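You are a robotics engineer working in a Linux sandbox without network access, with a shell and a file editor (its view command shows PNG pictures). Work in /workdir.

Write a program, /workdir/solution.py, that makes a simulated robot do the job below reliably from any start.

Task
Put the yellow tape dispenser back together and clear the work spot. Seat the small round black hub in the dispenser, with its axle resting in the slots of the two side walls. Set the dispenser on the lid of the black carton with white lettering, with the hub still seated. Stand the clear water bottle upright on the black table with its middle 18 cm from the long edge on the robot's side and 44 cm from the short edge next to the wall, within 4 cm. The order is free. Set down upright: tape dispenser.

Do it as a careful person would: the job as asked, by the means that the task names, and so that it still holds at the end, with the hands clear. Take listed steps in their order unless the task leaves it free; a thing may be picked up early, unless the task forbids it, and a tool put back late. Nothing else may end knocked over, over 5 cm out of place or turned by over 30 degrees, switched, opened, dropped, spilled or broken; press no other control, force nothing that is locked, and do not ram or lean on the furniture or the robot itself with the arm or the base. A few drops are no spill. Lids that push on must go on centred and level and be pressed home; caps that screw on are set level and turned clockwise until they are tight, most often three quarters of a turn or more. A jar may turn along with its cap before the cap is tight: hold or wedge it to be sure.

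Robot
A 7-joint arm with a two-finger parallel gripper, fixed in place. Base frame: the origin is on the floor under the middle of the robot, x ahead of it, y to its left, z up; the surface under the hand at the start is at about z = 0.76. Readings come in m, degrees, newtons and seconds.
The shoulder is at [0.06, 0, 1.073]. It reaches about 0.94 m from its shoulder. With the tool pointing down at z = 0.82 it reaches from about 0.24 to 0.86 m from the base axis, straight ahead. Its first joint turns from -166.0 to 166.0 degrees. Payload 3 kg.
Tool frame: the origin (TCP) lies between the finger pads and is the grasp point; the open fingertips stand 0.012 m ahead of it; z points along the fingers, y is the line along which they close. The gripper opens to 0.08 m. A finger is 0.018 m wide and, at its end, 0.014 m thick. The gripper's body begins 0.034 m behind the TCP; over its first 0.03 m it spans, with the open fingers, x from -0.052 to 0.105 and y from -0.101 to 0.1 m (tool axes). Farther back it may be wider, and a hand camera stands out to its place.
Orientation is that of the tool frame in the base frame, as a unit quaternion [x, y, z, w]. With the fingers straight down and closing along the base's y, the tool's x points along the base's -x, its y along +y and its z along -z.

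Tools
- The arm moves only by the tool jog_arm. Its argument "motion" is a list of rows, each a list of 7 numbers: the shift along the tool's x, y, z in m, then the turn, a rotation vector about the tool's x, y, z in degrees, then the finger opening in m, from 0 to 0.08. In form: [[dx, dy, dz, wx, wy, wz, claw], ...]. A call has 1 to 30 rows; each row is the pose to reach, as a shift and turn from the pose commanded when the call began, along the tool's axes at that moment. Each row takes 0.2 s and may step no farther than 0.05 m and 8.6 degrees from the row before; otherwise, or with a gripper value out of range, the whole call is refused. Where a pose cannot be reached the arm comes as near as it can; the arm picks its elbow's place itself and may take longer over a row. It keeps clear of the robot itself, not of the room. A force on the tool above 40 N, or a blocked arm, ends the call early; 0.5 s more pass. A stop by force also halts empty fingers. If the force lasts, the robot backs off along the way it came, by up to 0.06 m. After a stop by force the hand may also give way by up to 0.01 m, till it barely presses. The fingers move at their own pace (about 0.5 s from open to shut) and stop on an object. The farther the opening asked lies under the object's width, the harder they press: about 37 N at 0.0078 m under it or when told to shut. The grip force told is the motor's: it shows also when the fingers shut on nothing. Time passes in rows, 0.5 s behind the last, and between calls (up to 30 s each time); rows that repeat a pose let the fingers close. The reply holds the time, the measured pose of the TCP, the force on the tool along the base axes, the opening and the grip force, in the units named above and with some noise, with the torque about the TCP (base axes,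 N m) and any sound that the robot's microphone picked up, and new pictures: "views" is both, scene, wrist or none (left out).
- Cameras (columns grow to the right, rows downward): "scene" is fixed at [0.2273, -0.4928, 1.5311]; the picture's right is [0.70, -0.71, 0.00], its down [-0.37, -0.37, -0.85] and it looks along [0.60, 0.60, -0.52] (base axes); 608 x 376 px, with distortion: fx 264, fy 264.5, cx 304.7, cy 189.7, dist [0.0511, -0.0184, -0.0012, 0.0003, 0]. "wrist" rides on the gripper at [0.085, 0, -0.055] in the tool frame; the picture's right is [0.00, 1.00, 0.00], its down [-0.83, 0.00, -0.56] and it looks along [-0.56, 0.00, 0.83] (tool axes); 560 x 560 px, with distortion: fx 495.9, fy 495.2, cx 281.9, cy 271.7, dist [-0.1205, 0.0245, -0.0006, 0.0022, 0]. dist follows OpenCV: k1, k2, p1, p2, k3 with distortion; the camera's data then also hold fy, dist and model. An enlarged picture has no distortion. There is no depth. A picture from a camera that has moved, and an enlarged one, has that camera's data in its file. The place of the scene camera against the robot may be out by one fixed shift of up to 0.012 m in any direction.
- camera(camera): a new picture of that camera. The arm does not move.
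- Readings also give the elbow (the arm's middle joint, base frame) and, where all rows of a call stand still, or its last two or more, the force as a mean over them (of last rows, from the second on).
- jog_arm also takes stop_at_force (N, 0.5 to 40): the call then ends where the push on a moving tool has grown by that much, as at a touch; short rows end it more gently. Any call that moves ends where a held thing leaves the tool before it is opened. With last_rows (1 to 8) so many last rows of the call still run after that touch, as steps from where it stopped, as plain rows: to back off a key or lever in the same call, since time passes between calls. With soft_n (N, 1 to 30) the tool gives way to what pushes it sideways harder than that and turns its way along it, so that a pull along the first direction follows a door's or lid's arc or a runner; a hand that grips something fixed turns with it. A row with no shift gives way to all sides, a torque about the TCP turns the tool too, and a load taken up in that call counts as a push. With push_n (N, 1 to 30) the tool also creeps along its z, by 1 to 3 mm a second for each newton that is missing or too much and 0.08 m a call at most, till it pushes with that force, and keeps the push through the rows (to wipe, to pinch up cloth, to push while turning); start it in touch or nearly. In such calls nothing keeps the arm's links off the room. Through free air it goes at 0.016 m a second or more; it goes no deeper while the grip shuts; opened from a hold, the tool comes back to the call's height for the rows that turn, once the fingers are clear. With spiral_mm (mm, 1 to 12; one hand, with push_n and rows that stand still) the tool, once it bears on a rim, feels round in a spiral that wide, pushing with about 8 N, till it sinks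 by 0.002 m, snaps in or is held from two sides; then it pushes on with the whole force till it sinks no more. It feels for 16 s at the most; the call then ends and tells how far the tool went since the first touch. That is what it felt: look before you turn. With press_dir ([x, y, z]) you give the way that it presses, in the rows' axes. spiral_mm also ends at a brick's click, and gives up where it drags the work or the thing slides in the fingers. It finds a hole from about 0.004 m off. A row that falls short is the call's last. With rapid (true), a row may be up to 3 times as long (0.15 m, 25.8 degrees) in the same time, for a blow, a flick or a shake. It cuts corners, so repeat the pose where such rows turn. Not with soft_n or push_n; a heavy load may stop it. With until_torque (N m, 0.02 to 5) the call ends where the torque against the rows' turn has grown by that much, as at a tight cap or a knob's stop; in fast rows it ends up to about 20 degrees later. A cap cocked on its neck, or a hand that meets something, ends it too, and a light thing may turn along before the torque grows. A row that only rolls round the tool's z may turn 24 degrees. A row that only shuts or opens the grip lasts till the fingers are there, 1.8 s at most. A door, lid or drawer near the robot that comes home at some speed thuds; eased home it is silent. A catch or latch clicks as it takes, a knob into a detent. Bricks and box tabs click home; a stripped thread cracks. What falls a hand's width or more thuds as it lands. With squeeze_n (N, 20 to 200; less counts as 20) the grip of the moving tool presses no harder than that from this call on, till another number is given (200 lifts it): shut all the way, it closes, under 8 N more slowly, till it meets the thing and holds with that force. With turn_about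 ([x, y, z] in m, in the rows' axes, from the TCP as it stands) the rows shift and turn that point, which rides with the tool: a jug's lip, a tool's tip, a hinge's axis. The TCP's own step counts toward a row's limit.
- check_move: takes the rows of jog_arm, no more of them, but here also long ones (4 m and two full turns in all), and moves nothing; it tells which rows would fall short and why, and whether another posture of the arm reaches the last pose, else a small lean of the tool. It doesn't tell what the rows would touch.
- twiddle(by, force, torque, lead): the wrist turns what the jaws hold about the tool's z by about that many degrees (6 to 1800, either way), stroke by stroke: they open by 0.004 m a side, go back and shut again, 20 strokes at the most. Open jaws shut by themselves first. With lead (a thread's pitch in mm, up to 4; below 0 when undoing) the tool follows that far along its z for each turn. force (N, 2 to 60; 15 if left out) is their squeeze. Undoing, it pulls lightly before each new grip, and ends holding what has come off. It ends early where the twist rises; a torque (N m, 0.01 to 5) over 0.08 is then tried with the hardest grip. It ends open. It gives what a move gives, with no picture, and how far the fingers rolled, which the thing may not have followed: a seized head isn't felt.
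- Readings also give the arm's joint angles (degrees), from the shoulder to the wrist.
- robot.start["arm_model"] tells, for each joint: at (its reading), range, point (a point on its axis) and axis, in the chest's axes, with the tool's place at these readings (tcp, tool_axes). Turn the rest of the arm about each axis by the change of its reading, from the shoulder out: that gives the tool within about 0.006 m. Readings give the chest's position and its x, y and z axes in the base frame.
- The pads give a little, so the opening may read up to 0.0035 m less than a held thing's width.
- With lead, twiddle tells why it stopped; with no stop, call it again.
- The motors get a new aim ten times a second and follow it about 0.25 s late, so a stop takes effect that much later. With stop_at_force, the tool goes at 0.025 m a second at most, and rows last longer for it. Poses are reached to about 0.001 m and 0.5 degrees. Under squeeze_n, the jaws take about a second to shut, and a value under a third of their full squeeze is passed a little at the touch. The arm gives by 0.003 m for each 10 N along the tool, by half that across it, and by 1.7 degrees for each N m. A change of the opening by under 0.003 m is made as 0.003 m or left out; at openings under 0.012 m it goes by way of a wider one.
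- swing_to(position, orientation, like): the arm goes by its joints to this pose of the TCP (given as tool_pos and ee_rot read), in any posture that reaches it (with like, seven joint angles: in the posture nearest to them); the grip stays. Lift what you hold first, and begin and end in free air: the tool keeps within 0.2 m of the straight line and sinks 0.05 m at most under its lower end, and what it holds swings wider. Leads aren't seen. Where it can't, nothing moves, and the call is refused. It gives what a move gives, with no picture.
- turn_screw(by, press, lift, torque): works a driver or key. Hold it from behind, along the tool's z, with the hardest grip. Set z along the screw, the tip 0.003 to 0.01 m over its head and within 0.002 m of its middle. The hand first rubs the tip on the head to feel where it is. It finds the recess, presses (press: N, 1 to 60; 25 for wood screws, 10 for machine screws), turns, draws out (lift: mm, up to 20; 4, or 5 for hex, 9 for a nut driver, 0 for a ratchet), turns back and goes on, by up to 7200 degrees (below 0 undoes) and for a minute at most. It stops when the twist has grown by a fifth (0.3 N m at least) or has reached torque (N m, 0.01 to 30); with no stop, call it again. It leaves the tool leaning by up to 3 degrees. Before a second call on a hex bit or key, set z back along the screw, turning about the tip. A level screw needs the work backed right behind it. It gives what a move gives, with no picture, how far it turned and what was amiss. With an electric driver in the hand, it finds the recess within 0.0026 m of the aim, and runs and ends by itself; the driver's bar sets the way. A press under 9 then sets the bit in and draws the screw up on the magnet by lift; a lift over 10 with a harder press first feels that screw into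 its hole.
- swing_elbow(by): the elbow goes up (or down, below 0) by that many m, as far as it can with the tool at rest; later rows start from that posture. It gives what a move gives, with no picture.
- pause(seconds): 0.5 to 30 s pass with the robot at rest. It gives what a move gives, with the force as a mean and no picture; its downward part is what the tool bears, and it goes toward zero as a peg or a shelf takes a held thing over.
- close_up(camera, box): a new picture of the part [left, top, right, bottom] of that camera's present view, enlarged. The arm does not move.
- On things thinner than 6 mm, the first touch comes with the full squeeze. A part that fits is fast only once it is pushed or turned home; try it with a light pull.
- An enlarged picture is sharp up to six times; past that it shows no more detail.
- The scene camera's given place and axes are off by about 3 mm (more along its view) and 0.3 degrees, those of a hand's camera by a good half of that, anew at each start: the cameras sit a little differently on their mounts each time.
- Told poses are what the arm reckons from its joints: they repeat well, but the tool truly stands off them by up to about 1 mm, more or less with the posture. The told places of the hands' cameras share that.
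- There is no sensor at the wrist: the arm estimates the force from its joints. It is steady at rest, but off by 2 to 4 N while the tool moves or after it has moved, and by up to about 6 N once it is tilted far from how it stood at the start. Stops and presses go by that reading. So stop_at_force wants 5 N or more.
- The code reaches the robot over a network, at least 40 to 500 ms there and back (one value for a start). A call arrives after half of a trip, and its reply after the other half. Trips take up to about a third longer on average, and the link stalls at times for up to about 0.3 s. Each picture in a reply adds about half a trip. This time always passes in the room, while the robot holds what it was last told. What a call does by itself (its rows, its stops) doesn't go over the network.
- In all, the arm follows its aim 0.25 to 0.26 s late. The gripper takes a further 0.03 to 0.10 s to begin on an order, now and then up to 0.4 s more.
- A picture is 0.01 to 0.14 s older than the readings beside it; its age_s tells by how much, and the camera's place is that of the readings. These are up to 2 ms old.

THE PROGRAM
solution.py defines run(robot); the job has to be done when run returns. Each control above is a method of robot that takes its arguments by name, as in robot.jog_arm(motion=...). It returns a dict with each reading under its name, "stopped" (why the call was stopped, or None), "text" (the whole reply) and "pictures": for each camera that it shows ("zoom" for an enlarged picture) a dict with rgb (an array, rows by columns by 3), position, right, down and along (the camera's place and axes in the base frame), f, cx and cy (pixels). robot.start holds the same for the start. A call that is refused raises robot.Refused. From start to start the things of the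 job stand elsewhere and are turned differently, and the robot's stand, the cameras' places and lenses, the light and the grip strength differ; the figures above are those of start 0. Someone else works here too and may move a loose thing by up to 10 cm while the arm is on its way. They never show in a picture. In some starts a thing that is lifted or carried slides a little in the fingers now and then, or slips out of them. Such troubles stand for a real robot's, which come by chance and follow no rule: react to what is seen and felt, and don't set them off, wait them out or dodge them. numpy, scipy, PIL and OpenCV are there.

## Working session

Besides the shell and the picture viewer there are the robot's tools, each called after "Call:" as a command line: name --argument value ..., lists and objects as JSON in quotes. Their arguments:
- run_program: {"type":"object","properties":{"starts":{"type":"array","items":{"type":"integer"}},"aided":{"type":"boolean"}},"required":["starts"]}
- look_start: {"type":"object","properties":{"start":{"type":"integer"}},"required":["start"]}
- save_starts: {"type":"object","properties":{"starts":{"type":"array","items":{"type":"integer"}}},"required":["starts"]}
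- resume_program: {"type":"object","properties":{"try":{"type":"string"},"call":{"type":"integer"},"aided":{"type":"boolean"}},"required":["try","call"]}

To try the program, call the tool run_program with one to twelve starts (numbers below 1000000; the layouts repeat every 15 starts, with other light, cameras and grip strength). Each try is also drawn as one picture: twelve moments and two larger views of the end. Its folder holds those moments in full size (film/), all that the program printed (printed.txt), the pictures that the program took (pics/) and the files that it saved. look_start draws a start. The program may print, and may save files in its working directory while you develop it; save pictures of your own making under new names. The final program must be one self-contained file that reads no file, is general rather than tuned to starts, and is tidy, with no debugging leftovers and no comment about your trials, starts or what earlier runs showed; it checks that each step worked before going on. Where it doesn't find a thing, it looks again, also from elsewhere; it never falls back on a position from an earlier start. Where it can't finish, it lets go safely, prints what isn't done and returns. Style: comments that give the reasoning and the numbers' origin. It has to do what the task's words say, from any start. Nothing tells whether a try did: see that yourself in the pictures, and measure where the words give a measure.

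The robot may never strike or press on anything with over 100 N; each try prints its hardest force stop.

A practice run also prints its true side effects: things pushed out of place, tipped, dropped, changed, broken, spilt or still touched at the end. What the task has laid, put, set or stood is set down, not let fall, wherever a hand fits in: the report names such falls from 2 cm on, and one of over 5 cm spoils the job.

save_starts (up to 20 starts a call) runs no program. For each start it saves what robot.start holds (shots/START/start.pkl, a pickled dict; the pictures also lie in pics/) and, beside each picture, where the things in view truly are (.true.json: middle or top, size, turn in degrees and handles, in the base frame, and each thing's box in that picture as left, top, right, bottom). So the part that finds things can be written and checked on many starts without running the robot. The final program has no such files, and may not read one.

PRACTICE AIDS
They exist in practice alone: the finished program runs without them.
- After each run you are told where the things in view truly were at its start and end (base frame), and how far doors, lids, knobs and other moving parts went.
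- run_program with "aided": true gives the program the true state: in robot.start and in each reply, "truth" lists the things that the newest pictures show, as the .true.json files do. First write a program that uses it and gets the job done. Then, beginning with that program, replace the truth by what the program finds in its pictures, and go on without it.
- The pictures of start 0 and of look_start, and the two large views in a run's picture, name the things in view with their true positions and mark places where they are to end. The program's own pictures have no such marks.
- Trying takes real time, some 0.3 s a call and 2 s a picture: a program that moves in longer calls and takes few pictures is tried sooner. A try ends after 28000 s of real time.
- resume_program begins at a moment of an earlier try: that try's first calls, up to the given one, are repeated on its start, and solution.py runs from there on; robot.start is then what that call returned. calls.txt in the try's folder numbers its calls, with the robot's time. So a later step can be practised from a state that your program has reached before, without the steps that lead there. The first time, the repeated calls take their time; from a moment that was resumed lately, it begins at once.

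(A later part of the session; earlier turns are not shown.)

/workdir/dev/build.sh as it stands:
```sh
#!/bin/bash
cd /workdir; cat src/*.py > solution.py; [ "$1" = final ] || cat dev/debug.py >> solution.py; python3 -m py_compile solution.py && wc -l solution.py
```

```bash
cd /workdir; cat src/10_geom.py src/30_arm.py
```

```text
"""Seats the hub in the tape dispenser, sets the dispenser on the carton and stands the bottle at its place.

Everything is found with the hand camera, by fitting measured outlines of the things to edges in the
pictures. The job is a loop of looking and doing the next thing that is missing, so the look that follows
a step also checks it, and a thing that has slipped or been moved is simply found and taken again.
Lengths are in metres and angles in degrees, in the robot's base frame unless another is named.
"""
from functools import partial
from itertools import product

import cv2
import numpy as np
from scipy.ndimage import map_coordinates
from scipy.spatial.transform import Rotation

MM = 0.001
X, Y, Z = np.eye(3)
TABLE_Z = 0.76          # height of the surface, as given with the robot
TABLE_WIDTH = 0.77      # measured, as are the sizes of the things below
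BOTTLE_GOAL = (0.18, 0.44)  # from the near long edge and from the short edge at the wall


class Setback(Exception):
    """A step did not work; the job looks at the scene anew and goes on from what it finds."""


# ---------------------------------------------------------------- geometry

def unit(v):
    return v / (np.linalg.norm(v, axis=-1, keepdims=True) + 1e-12)


def turn(axis, degrees):
    return Rotation.from_rotvec(unit(np.asarray(axis, float)) * np.radians(degrees)).as_matrix()


def heading(degrees):
    return turn(Z, degrees)[:, 0]


def bearing(v):
    return np.degrees(np.arctan2(v[1], v[0]))


def angle(a, b):
    return np.degrees(np.arccos(np.clip(unit(a) @ unit(b), -1, 1)))


def axes_from(z, x):
    """Right-handed axes with this z, and with x as near to the given one as it can be."""
    z = unit(z)
    x = unit(x - (x @ z) * z)
    return np.c_[x, np.cross(z, x), z]


def grid(*ranges):
    return np.stack(np.meshgrid(*ranges, indexing="ij"), -1).astype(float)


def ring(count):
    a = np.linspace(0, 2 * np.pi, count, endpoint=False)
    return np.c_[np.cos(a), np.sin(a), 0 * a]


class Pose:
    """A frame. Called with points in its own axes, it gives them in the outer ones."""

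    def __init__(self, at, axes=np.eye(3)):
        self.at, self.axes = np.array(at, float), axes
        self.x, self.y, self.z = axes.T

    def __call__(self, points):
        return np.asarray(points) @ self.axes.T + self.at

    def __matmul__(self, inner):
        return Pose(self(inner.at), self.axes @ inner.axes)

    def local(self, points):
        return (points - self.at) @ self.axes

    def inverse(self):
        return Pose(-self.at @ self.axes, self.axes.T)

    def shifted(self, shift):
        return Pose(self.at + shift, self.axes)

    def twisted(self, twist):
        """Shifted by twist[:3], and turned about its own origin by the vector twist[3:]."""
        return Pose(self.at + twist[:3], Rotation.from_rotvec(twist[3:]).as_matrix() @ self.axes)

    def twist_to(self, other):
        return np.r_[other.at - self.at, Rotation.from_matrix(other.axes @ self.axes.T).as_rotvec()]

    def near(self, other, metres, degrees):
        twist = self.twist_to(other)
        return np.linalg.norm(twist[:3]) < metres and np.degrees(np.linalg.norm(twist[3:])) < degrees


# ---------------------------------------------------------------- the arm's reach and room

# Links and joint ranges, from robot.start["arm_model"]. The joints turn about z, y, z, y, z, y, z.
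SHOULDER = np.array([0.06, 0, 1.073])
UPPER_ARM, FOREARM, HAND = np.array([[0.0825, 0, 0.316], [-0.0825, 0, 0.384], [-0.088, 0, 0.207]])
LOWEST, HIGHEST = np.array([[-164, -99, -164, 6, -164, -33, -209], [164, 99, 164, 174, 164, 179, 119]])
LONGEST_SPAN = 0.714    # shoulder to wrist, 5 mm short of the straight arm
FOLDED = np.array([-20, 0, 95, 0, 117])     # joints 2 to 6 with the hand high above the table
CAMERA = Pose([0.085, 0, -0.055], axes_from(np.array([-0.564, 0, 0.826]), Y))
OPEN = 0.08
# Balls (x, y, z, radius) that cover fingers, body, camera and flange, in the tool frame.
HAND_BALLS = MM * np.array(
    [(0, y, 0, 13) for y in (-47, 47)] + [(0, y, -22, 15) for y in (-54, 54)]
    + [(0, y, -64, 34) for y in (-74, -37, 0, 37, 74)] + [(0, y, -92, 36) for y in (-60, 60)]
    + [(-40, 0, -58, 26), (90, 0, -62, 30), (0, 0, -125, 55), (0, 0, -175, 58), (0, 0, -225, 62)])
NO_LOAD = np.zeros((0, 4))


def joint_turns(axis, degrees):
    cos, sin = np.cos(np.radians(degrees)), np.sin(np.radians(degrees))
    i, j = (axis + 1) % 3, (axis + 2) % 3
    turns = np.zeros(np.shape(degrees) + (3, 3))
    turns[..., axis, axis], turns[..., i, i], turns[..., j, j] = 1, cos, cos
    turns[..., j, i], turns[..., i, j] = sin, -sin
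    return turns


def forward(joints):
    """Elbow, wrist, tool point and tool axes for one set of joint angles or many."""
    j1, j2, j3, j4, j5, j6, j7 = np.transpose(joints)
    upper = joint_turns(2, j1) @ joint_turns(1, j2) @ joint_turns(2, j3)
    fore = upper @ joint_turns(1, j4)
    hand = fore @ joint_turns(2, j5) @ joint_turns(1, j6)
    elbow = SHOULDER + upper @ UPPER_ARM
    wrist = elbow + fore @ FOREARM
    return elbow, wrist, wrist + hand @ HAND, hand @ joint_turns(2, j7)


def postures(tool):
    """All sets of joint angles that give this tool pose. With the last joint chosen, the wrist's
    place is fixed; its distance gives the elbow's angle, and the rest follows in closed form."""
    j7 = np.arange(LOWEST[6] + 5, HIGHEST[6] - 4, 1.5)
    hand = tool.axes @ joint_turns(2, -j7)
    to_wrist = tool.at - hand @ HAND - SHOULDER
    span = np.linalg.norm(to_wrist, axis=1)
    a, b = np.linalg.norm(UPPER_ARM), np.linalg.norm(FOREARM)
    j4 = np.degrees(np.arccos(np.clip((span ** 2 - a * a - b * b) / (2 * a * b), -1, 1))
                    + np.arctan2(UPPER_ARM[0], UPPER_ARM[2]) - np.arctan2(FOREARM[0], FOREARM[2]))
    in_fore = joint_turns(1, -j4) @ UPPER_ARM + FOREARM
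    in_hand = np.einsum("nji,nj->ni", hand, to_wrist)
    sine = -in_hand[:, 1] / in_fore[:, 0]
    possible = (span < LONGEST_SPAN) & (span > 0.22) & (np.abs(sine) < 1)
    j7, j4, hand, in_fore, in_hand, sine = (v[possible] for v in (j7, j4, hand, in_fore, in_hand, sine))
    found = []
    for j5 in (np.arcsin(sine), np.copysign(np.pi, sine) - np.arcsin(sine)):
        j6 = np.arctan2(in_fore[:, 0] * np.cos(j5), in_fore[:, 2]) - np.arctan2(in_hand[:, 0], in_hand[:, 2])
        j5, j6 = np.degrees(j5), (np.degrees(j6) + 90) % 360 - 90
        upper = hand @ joint_turns(1, -j6) @ joint_turns(2, -j5) @ joint_turns(1, -j4)
        for side in (1, -1):
            shoulder = np.degrees([np.arctan2(side * upper[:, 1, 2], side * upper[:, 0, 2]),
                                   side * np.arccos(np.clip(upper[:, 2, 2], -1, 1)),
                                   np.arctan2(side * upper[:, 2, 1], -side * upper[:, 2, 0])])
            found.append(np.c_[shoulder.T, j4, j5, j6, j7])
    found = np.vstack(found)
    # Leaning far back, the upper arm would meet the camera pole on the stand.
    return found[((found > LOWEST + 4) & (found < HIGHEST - 4)).all(1) & (found[:, 1] > -50)]


def within_span(tool):
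    """A quick test that rules out most poses beyond the arm's reach."""
    return np.linalg.norm(tool(-HAND[2] * Z) - SHOULDER) < LONGEST_SPAN + abs(HAND[0])


def strain(joints):
    """How awkward postures are: twisted, near a joint's stop, stretched or with the wrist folded over."""
    room = np.minimum(joints - LOWEST, HIGHEST - joints)
    return ((joints[:, 2] / 60) ** 2 + (joints[:, 4] / 90) ** 2 + (np.clip(20 - room, 0, None) ** 2).sum(1) / 200
            + (np.clip(55 - joints[:, 3], 0, None) / 18) ** 2 + np.clip(15 - joints[:, 5], 0, None) / 15)


class Room:
    """What the arm keeps clear of: upright blocks with rounded corners, by name."""

    def __init__(self):
        self.blocks = {}
        self.put("table", Pose(TABLE_Z * Z), half=(9, 9))

    def put(self, name, top, half=(0, 0), radius=0.0):
        self.blocks[name] = top, np.array(half), radius

    def distance(self, points, skip=()):
        least = np.full(points.shape[:-1], np.inf)
        for name, (top, half, radius) in self.blocks.items():
            if name not in skip:
                local = top.local(points)
                out = np.abs(local[..., :2]) - half
                side = np.linalg.norm(np.maximum(out, 0), axis=-1) + np.minimum(out.max(-1), 0) - radius
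                least = np.minimum(least, np.hypot(np.maximum(side, 0), np.maximum(local[..., 2], 0))
                                   + np.minimum(np.maximum(side, local[..., 2]), 0))
        return least

    def clearance(self, joints, skip=(), load=NO_LOAD):
        """The least gap between the room and the arm with its load, for each posture."""
        elbow, wrist, tool, axes = forward(np.atleast_2d(joints))
        balls = np.vstack([HAND_BALLS, load])
        hand = tool[:, None] + balls[:, :3] @ axes.swapaxes(1, 2)
        forearm = elbow[:, None] + np.linspace(0, 1, 6)[:, None] * (wrist - elbow)[:, None]
        return np.minimum((self.distance(hand, skip) - balls[:, 3]).min(1),
                          (self.distance(forearm, skip) - (0.10, 0.10, 0.085, 0.085, 0.09, 0.085)).min(1))

    def reach(self, tool, skip=(), load=NO_LOAD, near=None):
        """The easiest clear posture for a tool pose and its cost; (None, inf) if there is none."""
        joints = postures(tool)
        cost = strain(joints) + (0 if near is None else (((joints - near) / 25) ** 2).sum(1))
        best = np.argsort(cost)[:60]
        gap = self.clearance(joints[best], skip, load)
        cost = np.where(gap > 0, cost[best] + np.clip(0.025 - gap, 0, None) * 60, np.inf)
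        if not np.isfinite(cost).any():
            return None, np.inf
        return joints[best[cost.argmin()]], cost.min()

    def follow(self, path, skip, joints):
        """The worst cost along a path of tool poses that the arm takes without changing posture."""
        worst = 0
        for tool in path:
            before = joints
            joints, _ = self.reach(tool, skip, near=before)
            if joints is not None and abs(joints[1]) < 6:
                # With the upper arm upright, joints 1 and 3 share an axis and only their sum counts.
                joints = joints + (joints[2] - before[2]) * np.array([1, 0, -1, 0, 0, 0, 0])
            if joints is None or np.abs(joints - before).max() > 40:
                return np.inf
            worst = max(worst, strain(joints[None])[0])
        return worst

    def route(self, start, end, load):
        """Postures that lead from start to end, folded as far as it takes to keep 3 cm of room, or
        as much as there is at the ends. None if even the best way would touch something."""
        ends = np.array([start, end])
        folded = np.c_[ends[:, 0], [FOLDED] * 2, ends[:, 6]]
        wanted = min(0.03, *self.clearance(ends, load=load) - 3 * MM)
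        best = (min(wanted, 0), None)
        for shares in sorted(grid(*[(0, 0.3, 0.6, 1)] * 2).reshape(-1, 2), key=sum):
            route = [start, *(ends + shares[:, None] * (folded - ends)), end]
            gap = self.clearance(np.vstack([np.linspace(a, b, 25) for a, b in zip(route, route[1:])]), load=load).min()
            if gap >= wanted:
                return route
            if gap > best[0]:
                best = gap, route
        return best[1]


def between(start, end, metres, degrees):
    """Poses on the straight way to the end, no farther apart than this."""
    twist = start.twist_to(end)
    count = int(np.ceil(max(np.linalg.norm(twist[:3]) / metres, np.degrees(np.linalg.norm(twist[3:])) / degrees, 1)))
    return [start.twisted(twist * k / count) for k in range(1, count + 1)]


def view_of(target, azimuth, tilt, distance):
    """The tool pose that makes the camera look at the target, tilted so far from straight down."""
    sight = np.sin(np.radians(tilt)) * heading(azimuth) - np.cos(np.radians(tilt)) * Z
    return Pose(target - distance * sight, axes_from(sight, heading(azimuth + 90))) @ CAMERA.inverse()


class Arm:
    """The robot's calls, in terms of poses in the base frame."""

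    def __init__(self, robot, room):
        self.robot, self.room = robot, room
        self.opening, self.mount_error = OPEN, np.zeros(6)
        self.load, self.load_width = NO_LOAD, None
        self.setbacks = 0
        self.note(robot.start)

    def note(self, reply):
        self.tool = Pose(reply["tool_pos"], Rotation.from_quat(reply["ee_rot"]).as_matrix())
        self.joints, self.gap = np.array(reply["joint angles"], float), reply["finger_gap"]
        self.force = np.array(reply["ft_force"], float)
        if self.load_width and (self.gap < 0.6 * self.load_width or "left the tool" in (reply.get("stopped") or "")):
            self.load, self.load_width = NO_LOAD, None
            raise Setback("what was held has slipped out of the fingers")
        return reply

    def call(self, control, **arguments):
        try:
            return self.note(control(**arguments))
        except self.robot.Refused as refusal:
            raise Setback(f"a move was refused: {refusal}") from None

    def rest(self):
        """The arm trails its aim, and creeps the last millimetre only after a call has ended."""
        self.call(self.robot.pause, seconds=0.5)

    def look(self):
        """A picture at rest, with the readings of the same moment."""
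        reply = self.call(self.robot.jog_arm, motion=[[0, 0, 0, 0, 0, 0, float(self.opening)]], views="wrist")
        return Picture(reply["pictures"]["wrist"], self.tool, self.gap, self.mount_error)

    def jog(self, poses, openings=None, **options):
        """One row for each pose; tells whether the motion was stopped."""
        openings = [self.opening] * len(poses) if openings is None else openings
        for first in range(0, len(poses), 30):
            rows = []
            for pose, self.opening in zip(poses[first:first + 30], openings[first:]):
                step = self.tool.inverse() @ pose
                rows.append([*step.at.tolist(), *Rotation.from_matrix(step.axes).as_rotvec(degrees=True).tolist(),
                             float(self.opening)])
            if self.call(self.robot.jog_arm, motion=rows, **options)["stopped"]:
                return True
        return False

    def glide(self, *poses, step=0.025):
        """Straight through the poses, in free air."""
        path = [pose for start, end in zip((self.tool, *poses), poses) for pose in between(start, end, step, 7)]
        if self.jog(path) or not self.tool.near(poses[-1], 0.012, 4):
            self.rest()
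            raise Setback("the arm did not get where it was sent")

    def settle(self, pose):
        self.glide(pose)
        for _ in range(3):
            self.rest()
            if self.tool.near(pose, 0.4 * MM, 0.4):
                break
            self.jog([pose])

    def feel(self, pose, force, near):
        """Slowly toward the pose; tells whether something was touched. The force is estimated from the
        joints and can stop the arm for nothing, so a stop farther off than near has to happen twice."""
        for _ in range(4):
            before = self.tool
            touched = self.jog(between(self.tool, pose, 3 * MM, 2), stop_at_force=force)
            self.rest()
            if not touched or self.tool.near(pose, near, 5) or self.tool.near(before, 1.5 * MM, 5):
                break
        return touched

    def spread(self, opening):
        self.load, self.load_width = NO_LOAD, None
        steps = np.arange(self.gap, opening, 4 * MM)[1:] if self.opening == 0 else []
        self.jog([self.tool] * (len(steps) + 2), [*steps, opening, opening])

    def clasp(self, squeeze, narrowest, widest):
        """Shuts the fingers, and checks by the gap that they hold what they were meant to."""
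        self.jog([self.tool] * 6, [0] * 6, squeeze_n=squeeze)
        self.rest()
        if not narrowest < self.gap < widest:
            raise Setback(f"the fingers closed to {self.gap / MM:.0f} mm")
        self.load_width = self.gap

    def swing(self, joints):
        """In short legs, so that the robot's own path stays the one that was checked."""
        start = self.joints
        legs = int(np.ceil(np.abs((joints - start) / (50, 35, 50, 40, 70, 50, 110)).max()))
        for leg in range(1, legs + 1):
            aim = start + (joints - start) * leg / legs
            _, _, at, axes = forward(aim)
            stopped = self.call(self.robot.swing_to, position=at.tolist(), like=aim.tolist(),
                                orientation=Rotation.from_matrix(axes).as_quat().tolist())["stopped"]
            if stopped:
                raise Setback(f"a swing was stopped: {stopped}")

    def travel(self, tool, joints=None):
        """By the joints to a tool pose. A hand that is hemmed in rises straight up first."""
        if joints is None:
            joints, _ = self.room.reach(tool, load=self.load)
        if joints is None:
            raise Setback("no clear posture reaches the pose")
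        route = self.room.route(self.joints, joints, self.load)
        if route is None:
            self.glide(self.tool.shifted(0.1 * Z))
            route = self.room.route(self.joints, joints, self.load)
        if route is None:
            raise Setback("no clear way leads to the pose")
        for before, aim in zip(route, route[1:]):
            if np.abs(aim - before).max() > 0.5:
                self.swing(aim)

    def view(self, target, distance, azimuth=None, tilt=25):
        """A picture of the target from as near to the wished place as the arm comes easily."""
        azimuth = bearing(target - SHOULDER) if azimuth is None else azimuth
        azimuth += (0, 20, -20)[self.setbacks % 3]      # what one view has missed, another may show
        best = (np.inf, None, None)
        changes = [(abs(a) / 15 + abs(t) / 10 + (d - 1) * 8, a, t, d)
                   for a in (0, 20, -20, 45, -45, 75, -75) for t in (0, 12, 24, -12) for d in (1, 1.2, 1.5, 2)]
        for change, a, t, d in sorted(changes):
            if change < best[0]:
                tool = view_of(target, azimuth + a, tilt + t, distance * d)
                joints, cost = self.room.reach(tool, load=self.load)
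                if cost + change < best[0]:
                    best = cost + change, tool, joints
        if best[1] is None:
            raise Setback("the camera can't be brought to look there")
        self.travel(*best[1:])
        return self.look()
```

```bash
cd /workdir; cp -r src src_bak_047; dev/build.sh final; tail -5 solution.py; grep -n -i "debug\|open(\|truth\|start [0-9]\|trial\|run 0" solution.py; awk 'length>120' solution.py | wc -l; python3 -m pyflakes solution.py 2>&1 | head
```

```text
1626 solution.py
            print("Not done: the bottle does not stand at its place.")


def run(robot):
    Job(robot).run()
0
python3.13: No module named pyflakes
```

Call:
run_program --starts '[120,121,122,123,124,125,126,127,128,129,130,131]'

```text
start 120: the program ran to its end; ended at 244 s after 146 calls; force stops 0; side effects: none; picture: runs/047_start120/film.png
truly, at the start (base frame, m): tape hub middle [0.565, -0.065, 0.781], turned 120.0 degrees; dispenser hub seat top [0.79, -0.127, 0.796], turned 171.0 degrees; tape dispenser middle [0.795, -0.094, 0.811], turned 171.0 degrees; carton top top [0.719, 0.548, 1.034], turned 90.0 degrees; water bottle middle [0.722, 0.361, 0.878], turned 38.0 degrees; black work table top [0.61, -0.187, 0.76], turned 90.0 degrees
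truly, at the end (base frame, m): tape hub middle [0.742, 0.494, 1.107], turned 0.0 degrees; dispenser hub seat top [0.742, 0.493, 1.07], turned -90.0 degrees; tape dispenser middle [0.709, 0.493, 1.085], turned -90.0 degrees; water bottle middle [0.405, 0.204, 0.878], turned 38.0 degrees; black work table top [0.61, -0.187, 0.76], turned 90.0 degrees; bottle cap middle [0.405, 0.204, 0.991], turned 38.0 degrees; bucket lid middle [0.406, 0.453, 1.038], turned 90.0 degrees
truly, parts that move: carton lid turns from 0 (shut) to 115 (open) degrees: -0 at the start, -0 to -0 on the way, -0 at the end

start 121: the program ran to its end; ended at 339 s after 201 calls; force stops 0; side effects: none; picture: runs/047_start121/film.png
truly, at the start (base frame, m): tape hub middle [0.565, -0.115, 0.781], turned 120.0 degrees; dispenser hub seat top [0.876, 0.103, 0.796], turned -83.0 degrees; tape dispenser middle [0.842, 0.099, 0.811], turned -83.0 degrees; carton top top [0.719, 0.498, 1.034], turned 90.0 degrees; water bottle middle [0.722, 0.311, 0.878], turned 38.0 degrees; black work table top [0.61, -0.237, 0.76], turned 90.0 degrees
truly, at the end (base frame, m): tape hub middle [0.593, -0.196, 0.766], turned 117.0 degrees; dispenser hub seat top [0.665, -0.306, 0.796], turned -110.0 degrees; tape dispenser middle [0.634, -0.295, 0.811], turned -110.0 degrees; carton top top [0.719, 0.498, 1.034], turned 90.0 degrees; water bottle middle [0.403, 0.153, 0.878], turned 68.0 degrees; bottle cap middle [0.403, 0.153, 0.991], turned 68.0 degrees; bucket lid middle [0.406, 0.403, 1.038], turned 90.0 degrees
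truly, parts that move: carton lid turns from 0 (shut) to 115 (open) degrees: -0 at the start, -0 to -0 on the way, -0 at the end
Setback: what was held has slipped out of the fingers
Setback: the hub has slid too far in the fingers
Setback: the hub is no longer where it was
Setback: the hub is no longer where it was
Setback: the hub is no longer where it was
Setback: the hub is no longer where it was
Not done: the dispenser does not stand on the lid with its hub seated.

start 122: the program ran to its end; ended at 331 s after 217 calls; force stops 0; side effects: none; picture: runs/047_start122/film.png
truly, at the start (base frame, m): tape hub middle [0.565, -0.165, 0.781], turned 120.0 degrees; dispenser hub seat top [0.952, -0.016, 0.796], turned -7.0 degrees; tape dispenser middle [0.948, -0.049, 0.811], turned -7.0 degrees; carton top top [0.719, 0.448, 1.034], turned 90.0 degrees; water bottle middle [0.722, 0.261, 0.878], turned 38.0 degrees; black work table top [0.61, -0.287, 0.76], turned 90.0 degrees
truly, at the end (base frame, m): tape hub middle [0.754, 0.447, 1.107], turned 0.0 degrees; dispenser hub seat top [0.753, 0.446, 1.07], turned -90.0 degrees; tape dispenser middle [0.72, 0.445, 1.085], turned -90.0 degrees; water bottle middle [0.405, 0.104, 0.878], turned 38.0 degrees; black work table top [0.61, -0.287, 0.76], turned 90.0 degrees; bottle cap middle [0.405, 0.104, 0.991], turned 38.0 degrees; bucket lid middle [0.406, 0.353, 1.038], turned 90.0 degrees
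truly, parts that move: carton lid turns from 0 (shut) to 115 (open) degrees: -0 at the start, -0 to -0 on the way, -0 at the end
Setback: what was held has slipped out of the fingers

start 123: the program ran to its end; ended at 409 s after 221 calls; force stops 0; side effects: none; picture: runs/047_start123/film.png
truly, at the start (base frame, m): tape hub middle [0.354, -0.446, 0.781], turned 75.0 degrees; dispenser hub seat top [0.676, -0.62, 0.796], turned -58.0 degrees; tape dispenser middle [0.648, -0.637, 0.811], turned -58.0 degrees; carton top top [0.896, -0.121, 1.034], turned 45.0 degrees; water bottle middle [0.765, -0.256, 0.878], turned -7.0 degrees; black work table top [0.299, -0.564, 0.76], turned 45.0 degrees
truly, at the end (base frame, m): tape hub middle [0.921, -0.114, 1.107], turned 0.0 degrees; dispenser hub seat top [0.922, -0.115, 1.07], turned -90.0 degrees; tape dispenser middle [0.888, -0.115, 1.085], turned -90.0 degrees; carton top top [0.896, -0.121, 1.034], turned 45.0 degrees; water bottle middle [0.427, -0.139, 0.878], turned -7.0 degrees; black work table top [0.299, -0.564, 0.76], turned 45.0 degrees; bottle cap middle [0.427, -0.139, 0.991], turned -7.0 degrees; bucket lid middle [0.607, 0.033, 1.038], turned 45.0 degrees
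truly, parts that move: carton lid turns from 0 (shut) to 115 (open) degrees: -0 at the start, -0 to -0 on the way, -0 at the end
Setback: what was held has slipped out of the fingers

start 124: the program ran to its end; ended at 469 s after 337 calls; force stops 0; side effects: dispenser tipped; candle pack was pushed out of place; dispenser was dropped, not set down; tape dispenser was let fall 12 cm into its place; picture: runs/047_start124/film.png
truly, at the start (base frame, m): tape hub middle [0.615, -0.065, 0.781], turned 120.0 degrees; dispenser hub seat top [0.921, -0.083, 0.796], turned -114.0 degrees; tape dispenser middle [0.891, -0.069, 0.811], turned -114.0 degrees; carton top top [0.769, 0.548, 1.034], turned 90.0 degrees; water bottle middle [0.772, 0.361, 0.878], turned 38.0 degrees; black work table top [0.66, -0.187, 0.76], turned 90.0 degrees
truly, at the end (base frame, m): tape hub middle [0.653, 0.108, 0.797], turned 167.0 degrees; dispenser hub seat top [0.675, -0.058, 0.796], turned 67.0 degrees; tape dispenser middle [0.65, -0.032, 0.794], turned 67.0 degrees; carton top top [0.769, 0.548, 1.034], turned 90.0 degrees; water bottle middle [0.453, 0.201, 0.878], turned 53.0 degrees; black work table top [0.66, -0.187, 0.76], turned 90.0 degrees; bottle cap middle [0.453, 0.201, 0.991], turned 53.0 degrees; bucket lid middle [0.456, 0.453, 1.038], turned 90.0 degrees; red bucket middle [0.456, 0.453, 0.888], turned 90.0 degrees
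truly, parts that move: carton lid turns from 0 (shut) to 115 (open) degrees: -0 at the start, -0 to -0 on the way, -0 at the end
Setback: what was held has slipped out of the fingers
Setback: the dispenser is not to be seen
Setback: the dispenser is not to be seen
Setback: the dispenser is not to be seen
Setback: the dispenser is not to be seen
Not done: the dispenser does not stand on the lid with its hub seated.

start 125: the program ran to its end; ended at 234 s after 144 calls; force stops 0; side effects: none; picture: runs/047_start125/film.png
truly, at the start (base frame, m): tape hub middle [0.565, -0.015, 0.781], turned 120.0 degrees; dispenser hub seat top [0.885, 0.056, 0.796], turned -16.0 degrees; tape dispenser middle [0.876, 0.024, 0.811], turned -16.0 degrees; carton top top [0.719, 0.598, 1.034], turned 90.0 degrees; water bottle middle [0.722, 0.411, 0.878], turned 38.0 degrees; black work table top [0.61, -0.137, 0.76], turned 90.0 degrees; bucket lid middle [0.406, 0.503, 1.038], turned 90.0 degrees; bottle cap middle [0.722, 0.411, 0.991], turned 38.0 degrees
truly, at the end (base frame, m): tape hub middle [0.742, 0.54, 1.107], turned 179.0 degrees; dispenser hub seat top [0.743, 0.539, 1.07], turned -90.0 degrees; tape dispenser middle [0.709, 0.539, 1.085], turned -90.0 degrees; water bottle middle [0.403, 0.253, 0.878], turned 54.0 degrees; black work table top [0.61, -0.137, 0.76], turned 90.0 degrees; bottle cap middle [0.403, 0.253, 0.991], turned 54.0 degrees; bucket lid middle [0.406, 0.503, 1.038], turned 90.0 degrees
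truly, parts that move: carton lid turns from 0 (shut) to 115 (open) degrees: -0 at the start, -0 to -0 on the way, -0 at the end

start 126: the program ran to its end; ended at 286 s after 191 calls; force stops 0; side effects: none; picture: runs/047_start126/film.png
truly, at the start (base frame, m): tape hub middle [0.565, -0.165, 0.781], turned 120.0 degrees; dispenser hub seat top [0.873, 0.102, 0.796], turned -179.0 degrees; tape dispenser middle [0.873, 0.136, 0.811], turned -179.0 degrees; carton top top [0.719, 0.448, 1.034], turned 90.0 degrees; water bottle middle [0.722, 0.261, 0.878], turned 38.0 degrees; black work table top [0.61, -0.287, 0.76], turned 90.0 degrees
truly, at the end (base frame, m): tape hub middle [0.752, 0.449, 1.107], turned 0.0 degrees; dispenser hub seat top [0.752, 0.449, 1.07], turned -90.0 degrees; tape dispenser middle [0.719, 0.449, 1.085], turned -90.0 degrees; carton top top [0.719, 0.448, 1.034], turned 90.0 degrees; water bottle middle [0.4, 0.104, 0.878], turned 53.0 degrees; black work table top [0.61, -0.287, 0.76], turned 90.0 degrees; bottle cap middle [0.4, 0.104, 0.991], turned 53.0 degrees; bucket lid middle [0.406, 0.353, 1.038], turned 90.0 degrees
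truly, parts that move: carton lid turns from 0 (shut) to 115 (open) degrees: -0 at the start, -0 to -0 on the way, -0 at the end

start 127: the program ran to its end; ended at 408 s after 246 calls; force stops 0; side effects: none; picture: runs/047_start127/film.png
truly, at the start (base frame, m): tape hub middle [0.615, -0.015, 0.781], turned 120.0 degrees; dispenser hub seat top [0.897, 0.226, 0.796], turned -5.0 degrees; tape dispenser middle [0.894, 0.193, 0.811], turned -5.0 degrees; carton top top [0.769, 0.598, 1.034], turned 90.0 degrees; water bottle middle [0.772, 0.411, 0.878], turned 38.0 degrees; black work table top [0.66, -0.137, 0.76], turned 90.0 degrees
truly, at the end (base frame, m): tape hub middle [0.77, 0.538, 1.107], turned -1.0 degrees; dispenser hub seat top [0.771, 0.539, 1.07], turned -90.0 degrees; tape dispenser middle [0.738, 0.539, 1.085], turned -90.0 degrees; water bottle middle [0.453, 0.251, 0.878], turned 38.0 degrees; black work table top [0.66, -0.137, 0.76], turned 90.0 degrees; bottle cap middle [0.453, 0.251, 0.991], turned 38.0 degrees; bucket lid middle [0.456, 0.503, 1.038], turned 90.0 degrees
truly, parts that move: carton lid turns from 0 (shut) to 115 (open) degrees: -0 at the start, -0 to -0 on the way, -0 at the end
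Setback: the dispenser did not come to rest at the height where it should

start 128: the program ran to its end; ended at 404 s after 212 calls; force stops 0; side effects: none; picture: runs/047_start128/film.png
truly, at the start (base frame, m): tape hub middle [0.565, -0.115, 0.781], turned 120.0 degrees; dispenser hub seat top [0.857, 0.183, 0.796], turned -13.0 degrees; tape dispenser middle [0.85, 0.151, 0.811], turned -13.0 degrees; carton top top [0.719, 0.498, 1.034], turned 90.0 degrees; water bottle middle [0.722, 0.311, 0.878], turned 38.0 degrees; black work table top [0.61, -0.237, 0.76], turned 90.0 degrees
truly, at the end (base frame, m): tape hub middle [0.734, 0.521, 1.107], turned 46.0 degrees; tape dispenser middle [0.71, 0.497, 1.085], turned -45.0 degrees; water bottle middle [0.402, 0.154, 0.878], turned 53.0 degrees; bottle cap middle [0.402, 0.154, 0.991], turned 53.0 degrees; bucket lid middle [0.406, 0.403, 1.038], turned 90.0 degrees
truly, parts that move: carton lid turns from 0 (shut) to 115 (open) degrees: -0 at the start, -0 to -0 on the way, -0 at the end
Setback: the dispenser slides in the fingers

start 129: the program ran to its end; ended at 367 s after 196 calls; force stops 0; side effects: none; picture: runs/047_start129/film.png
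truly, at the start (base frame, m): tape hub middle [0.565, -0.165, 0.781], turned 120.0 degrees; dispenser hub seat top [0.919, -0.049, 0.796], turned -19.0 degrees; tape dispenser middle [0.909, -0.08, 0.811], turned -19.0 degrees; carton top top [0.719, 0.448, 1.034], turned 90.0 degrees; water bottle middle [0.722, 0.261, 0.878], turned 38.0 degrees; black work table top [0.61, -0.287, 0.76], turned 90.0 degrees; bucket lid middle [0.406, 0.353, 1.038], turned 90.0 degrees; bottle cap middle [0.722, 0.261, 0.991], turned 38.0 degrees; carton lid middle [0.719, 0.446, 1.033], turned to -0.0 degrees (shut 0.0, open 115.0); berry filling pail lid middle [0.603, 0.452, 0.936], turned 82.0 degrees; red bucket middle [0.406, 0.353, 0.888], turned 90.0 degrees; decorating set carton middle [0.719, 0.448, 0.985], turned 90.0 degrees
truly, at the end (base frame, m): tape hub middle [0.753, 0.445, 1.107], turned 0.0 degrees; dispenser hub seat top [0.753, 0.445, 1.07], turned -90.0 degrees; tape dispenser middle [0.72, 0.445, 1.085], turned -90.0 degrees; carton top top [0.719, 0.448, 1.034], turned 90.0 degrees; water bottle middle [0.401, 0.102, 0.878], turned 53.0 degrees; black work table top [0.61, -0.287, 0.76], turned 90.0 degrees; bottle cap middle [0.401, 0.102, 0.991], turned 53.0 degrees; bucket lid middle [0.406, 0.353, 1.038], turned 90.0 degrees
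truly, parts that move: carton lid turns from 0 (shut) to 115 (open) degrees: -0 at the start, -0 to -0 on the way, -0 at the end

start 130: the program ran to its end; ended at 298 s after 187 calls; force stops 0; side effects: none; picture: runs/047_start130/film.png
truly, at the start (base frame, m): tape hub middle [0.565, -0.115, 0.781], turned 120.0 degrees; dispenser hub seat top [0.866, 0.177, 0.796], turned 115.0 degrees; tape dispenser middle [0.896, 0.192, 0.811], turned 115.0 degrees; carton top top [0.719, 0.498, 1.034], turned 90.0 degrees; water bottle middle [0.722, 0.311, 0.878], turned 38.0 degrees; black work table top [0.61, -0.237, 0.76], turned 90.0 degrees; bucket lid middle [0.406, 0.403, 1.038], turned 90.0 degrees; bottle cap middle [0.722, 0.311, 0.991], turned 38.0 degrees
truly, at the end (base frame, m): tape hub middle [0.732, 0.523, 1.107], turned 46.0 degrees; tape dispenser middle [0.709, 0.498, 1.085], turned -45.0 degrees; water bottle middle [0.4, 0.153, 0.878], turned 53.0 degrees; black work table top [0.61, -0.237, 0.76], turned 90.0 degrees; bottle cap middle [0.4, 0.153, 0.991], turned 53.0 degrees; bucket lid middle [0.406, 0.403, 1.038], turned 90.0 degrees
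truly, parts that move: carton lid turns from 0 (shut) to 115 (open) degrees: -0 at the start, -0 to -0 on the way, -0 at the end

start 131: the program ran to its end; ended at 343 s after 187 calls; force stops 0; side effects: none; picture: runs/047_start131/film.png
truly, at the start (base frame, m): tape hub middle [0.389, -0.481, 0.781], turned 75.0 degrees; dispenser hub seat top [0.493, -0.6, 0.796], turned 57.0 degrees; tape dispenser middle [0.521, -0.618, 0.811], turned 57.0 degrees; carton top top [0.931, -0.156, 1.034], turned 45.0 degrees; water bottle middle [0.801, -0.291, 0.878], turned -7.0 degrees; black work table top [0.334, -0.599, 0.76], turned 45.0 degrees
truly, at the end (base frame, m): tape hub middle [0.907, -0.211, 1.107], turned -45.0 degrees; dispenser hub seat top [0.907, -0.212, 1.07], turned -135.0 degrees; tape dispenser middle [0.883, -0.188, 1.085], turned -135.0 degrees; water bottle middle [0.459, -0.175, 0.878], turned -6.0 degrees; black work table top [0.334, -0.599, 0.76], turned 45.0 degrees; bottle cap middle [0.459, -0.175, 0.991], turned -6.0 degrees; bucket lid middle [0.643, -0.002, 1.038], turned 45.0 degrees
truly, parts that move: carton lid turns from 0 (shut) to 115 (open) degrees: -0 at the start, -0 to -0 on the way, -0 at the end
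```

```bash
cd /workdir; ls runs/047_start121 runs/047_start124; cat runs/047_start121/printed.txt; echo; cut -c1-220 runs/047_start121/calls.txt | sed -n 1,210p
```

```text
runs/047_start121:
calls.txt
film
film.png
pics
printed.txt
solution.py

runs/047_start124:
calls.txt
film
film.png
pics
printed.txt
solution.py
Setback: what was held has slipped out of the fingers
Setback: the hub has slid too far in the fingers
Setback: the hub is no longer where it was
Setback: the hub is no longer where it was
Setback: the hub is no longer where it was
Setback: the hub is no longer where it was
Not done: the dispenser does not stand on the lid with its hub seated.

1 2.2 s swing_to
2 3.0 s jog_arm
3 5.0 s swing_to
4 5.9 s jog_arm
5 7.8 s swing_to
6 8.7 s jog_arm
7 10.6 s swing_to
8 11.4 s jog_arm
9 13.4 s swing_to
10 14.2 s jog_arm
11 16.2 s swing_to
12 17.1 s jog_arm
13 19.4 s swing_to
14 20.2 s jog_arm
15 22.3 s swing_to
16 23.1 s jog_arm
17 25.4 s swing_to
18 26.2 s jog_arm
19 30.5 s swing_to
20 32.1 s jog_arm
21 34.8 s swing_to
22 35.6 s jog_arm
23 38.4 s swing_to
24 39.2 s jog_arm
25 42.4 s swing_to
26 43.2 s jog_arm
27 45.7 s swing_to
28 46.5 s jog_arm
29 50.3 s swing_to
30 53.1 s swing_to
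31 54.0 s jog_arm
32 56.2 s swing_to
33 57.1 s jog_arm
34 59.0 s jog_arm
35 62.0 s swing_to
36 65.0 s swing_to
37 65.8 s jog_arm
38 66.7 s jog_arm
39 67.8 s jog_arm
40 68.7 s jog_arm
41 69.7 s jog_arm
42 70.8 s pause
43 71.7 s jog_arm
44 72.8 s pause
45 73.7 s jog_arm
46 74.9 s pause
47 75.7 s jog_arm
48 79.2 s jog_arm
49 80.3 s pause
50 82.4 s jog_arm
51 83.6 s pause
52 84.8 s jog_arm
53 86.1 s jog_arm
54 87.5 s jog_arm
55 89.2 s jog_arm
56 90.6 s jog_arm
57 92.1 s jog_arm
58 92.7 s jog_arm
59 95.0 s jog_arm
60 96.4 s jog_arm
61 97.7 s jog_arm
62 100.4 s swing_to
63 103.2 s swing_to
64 104.0 s jog_arm
65 105.9 s swing_to
66 106.7 s jog_arm
67 108.6 s jog_arm
68 110.3 s swing_to
69 112.1 s swing_to
70 113.9 s swing_to
71 114.8 s jog_arm
72 115.6 s jog_arm
73 116.8 s jog_arm
74 117.6 s jog_arm
75 118.6 s jog_arm
76 119.8 s pause
77 120.6 s jog_arm
78 121.8 s pause
79 122.7 s jog_arm
80 123.8 s pause
81 124.7 s jog_arm
82 128.1 s jog_arm
83 129.3 s pause
84 131.5 s jog_arm
85 132.7 s pause
86 134.8 s jog_arm
87 136.6 s swing_to
88 138.7 s swing_to
89 141.0 s swing_to
90 141.8 s jog_arm
91 143.5 s jog_arm
92 145.8 s swing_to
93 147.9 s swing_to
94 149.7 s swing_to
95 150.8 s jog_arm
96 151.9 s pause
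97 153.9 s jog_arm
98 155.1 s pause
99 156.3 s jog_arm
100 157.5 s pause
101 158.8 s jog_arm
102 160.2 s jog_arm
103 161.5 s jog_arm
104 163.7 s swing_to
105 166.1 s swing_to
106 167.0 s jog_arm
107 169.9 s swing_to
108 172.4 s swing_to
109 173.2 s jog_arm
110 176.8 s swing_to
111 180.1 s swing_to
112 180.9 s jog_arm
113 184.1 s swing_to
114 187.0 s swing_to
115 187.9 s jog_arm
116 189.2 s jog_arm
117 191.1 s swing_to
118 192.0 s jog_arm
119 192.8 s jog_arm
120 195.3 s swing_to
121 197.6 s swing_to
122 198.4 s jog_arm
123 201.1 s swing_to
124 203.3 s swing_to
125 204.1 s jog_arm
126 207.6 s swing_to
127 210.9 s swing_to
128 211.8 s jog_arm
129 214.9 s swing_to
130 217.9 s swing_to
131 218.7 s jog_arm
132 220.1 s jog_arm
133 222.0 s swing_to
134 222.9 s jog_arm
135 223.7 s jog_arm
136 225.8 s swing_to
137 227.8 s swing_to
138 228.7 s jog_arm
139 232.1 s swing_to
140 233.0 s jog_arm
141 236.5 s swing_to
142 239.9 s swing_to
143 240.8 s jog_arm
144 243.9 s swing_to
145 246.9 s swing_to
146 247.7 s jog_arm
147 249.0 s jog_arm
148 250.9 s swing_to
149 251.8 s jog_arm
150 252.6 s jog_arm
151 255.2 s swing_to
152 257.7 s swing_to
153 258.6 s jog_arm
154 261.6 s swing_to
155 264.0 s swing_to
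156 264.9 s jog_arm
157 268.4 s swing_to
158 271.7 s swing_to
159 272.6 s jog_arm
160 275.8 s swing_to
161 278.7 s swing_to
162 279.6 s jog_arm
163 280.9 s jog_arm
164 282.9 s swing_to
165 283.8 s jog_arm
166 284.7 s jog_arm
167 287.0 s swing_to
168 289.2 s swing_to
169 290.1 s jog_arm
170 292.1 s jog_arm
171 295.0 s swing_to
172 295.9 s jog_arm
173 296.7 s jog_arm
174 297.9 s jog_arm
175 298.8 s jog_arm
176 299.7 s jog_arm
177 300.9 s pause
178 301.8 s jog_arm
179 302.9 s pause
180 303.9 s jog_arm
181 305.1 s pause
182 305.9 s jog_arm
183 309.4 s jog_arm
184 310.5 s pause
185 315.0 s jog_arm
186 316.1 s pause
187 317.4 s jog_arm
188 318.8 s jog_arm
189 320.3 s jog_arm
190 321.7 s jog_arm
191 323.2 s jog_arm
192 324.3 s jog_arm
193 325.2 s jog_arm
194 326.4 s pause
195 329.6 s jog_arm
196 330.7 s pause
197 333.2 s jog_arm
198 334.6 s jog_arm
199 335.7 s jog_arm
200 337.9 s swing_to
201 338.8 s jog_arm
```

View /workdir/runs/047_start121/film.png

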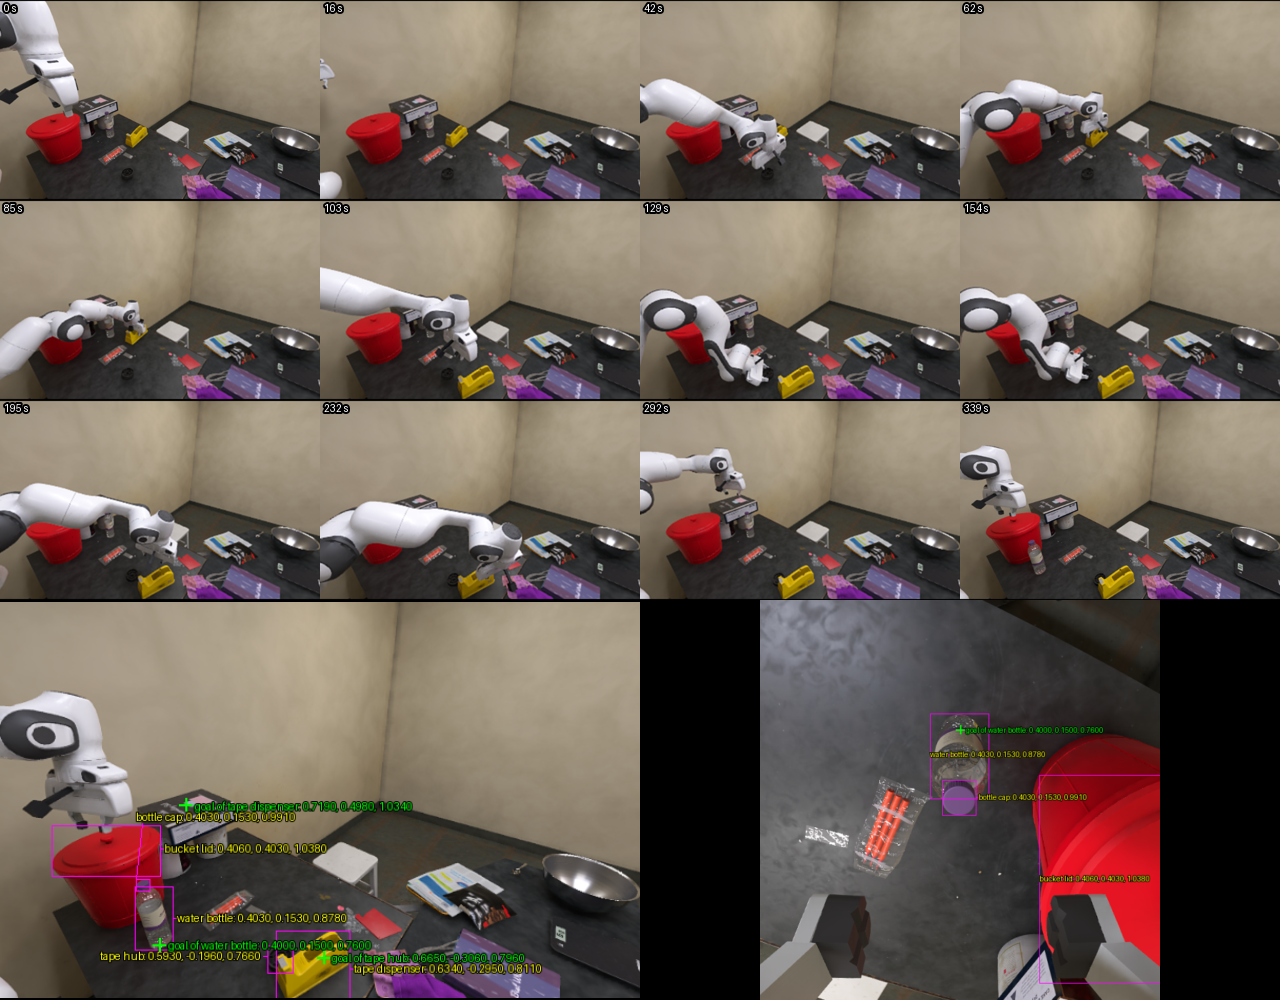

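View /workdir/runs/047_start124/film.png

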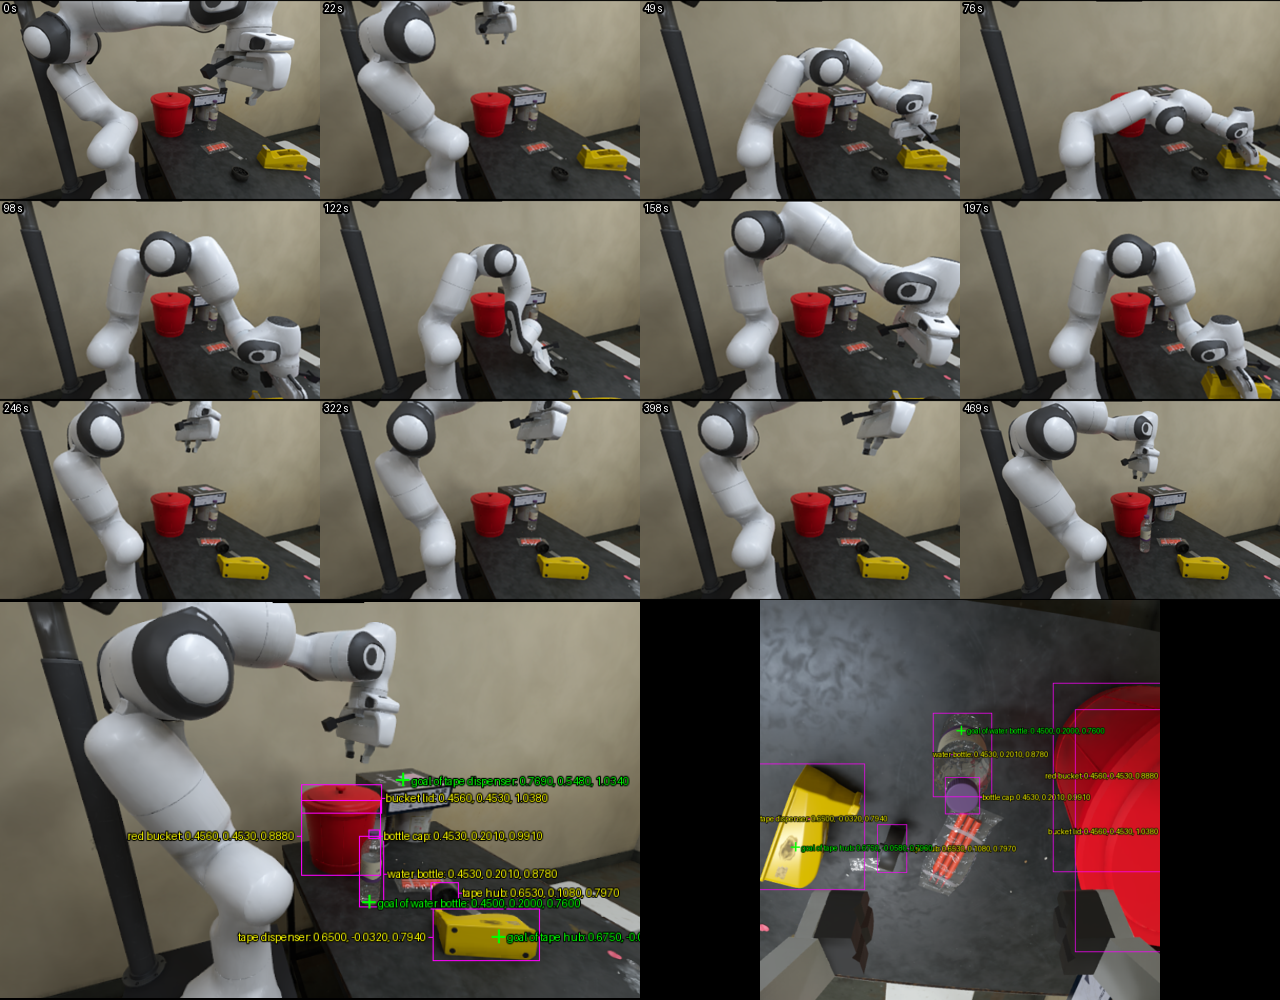

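```bash
cd /workdir; ls runs/047_start121/pics | tr '\n' ' '; echo; ls runs/047_start121/film; cat dev/mont.py
```

```text
000_scene.json 000_scene.png 000_wrist.json 000_wrist.png 002_wrist.json 002_wrist.png 005_wrist.json 005_wrist.png 007_wrist.json 007_wrist.png 010_wrist.json 010_wrist.png 012_wrist.json 012_wrist.png 015_wrist.json 015_wrist.png 017_wrist.json 017_wrist.png 020_wrist.json 020_wrist.png 022_wrist.json 022_wrist.png 025_wrist.json 025_wrist.png 027_wrist.json 027_wrist.png 030_wrist.json 030_wrist.png 033_wrist.json 033_wrist.png 035_wrist.json 035_wrist.png 039_wrist.json 039_wrist.png 042_wrist.json 042_wrist.png 048_wrist.json 048_wrist.png 051_wrist.json 051_wrist.png 081_wrist.json 081_wrist.png 083_wrist.json 083_wrist.png 091_wrist.json 091_wrist.png 093_wrist.json 093_wrist.png 112_wrist.json 112_wrist.png 131_wrist.json 131_wrist.png 135_wrist.json 135_wrist.png 138_wrist.json 138_wrist.png 142_wrist.json 142_wrist.png 146_wrist.json 146_wrist.png 150_wrist.json 150_wrist.png 153_wrist.json 153_wrist.png 157_wrist.json 157_wrist.png 160_wrist.json 160_wrist.png 165_wrist.json 165_wrist.png 168_wrist.json 168_wrist.png 171_wrist.json 171_wrist.png 174_wrist.json 174_wrist.png 178_wrist.json 178_wrist.png 182_wrist.json 182_wrist.png 185_wrist.json 185_wrist.png 189_wrist.json 189_wrist.png 192_wrist.json 192_wrist.png 196_wrist.json 196_wrist.png 200_wrist.json 200_wrist.png 203_wrist.json 203_wrist.png 208_wrist.json 208_wrist.png 210_wrist.json 210_wrist.png 238_wrist.json 238_wrist.png 
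00_0s.png
01_16s.png
02_42s.png
03_62s.png
04_85s.png
05_103s.png
06_129s.png
07_154s.png
08_195s.png
09_232s.png
10_292s.png
11_339s.png
import sys,cv2,numpy as np
def mont(ims,out,cols=4,size=None):
    ims=[cv2.imread(i) if isinstance(i,str) else i for i in ims]
    if size: ims=[cv2.resize(i,(size,int(size*i.shape[0]/i.shape[1])),interpolation=cv2.INTER_AREA if size<i.shape[1] else cv2.INTER_CUBIC) for i in ims]
    h=max(i.shape[0] for i in ims); w=max(i.shape[1] for i in ims)
    rows=(len(ims)+cols-1)//cols
    M=np.zeros((rows*h,min(cols,len(ims))*w,3),np.uint8)
    for k,i in enumerate(ims):
        if i.ndim==2: i=cv2.cvtColor(i,cv2.COLOR_GRAY2BGR)
        M[k//cols*h:k//cols*h+i.shape[0],k%cols*w:k%cols*w+i.shape[1]]=i
    cv2.imwrite(out,M)
if __name__=='__main__':
    mont(sys.argv[4:],sys.argv[1],int(sys.argv[2]),int(sys.argv[3]))
```

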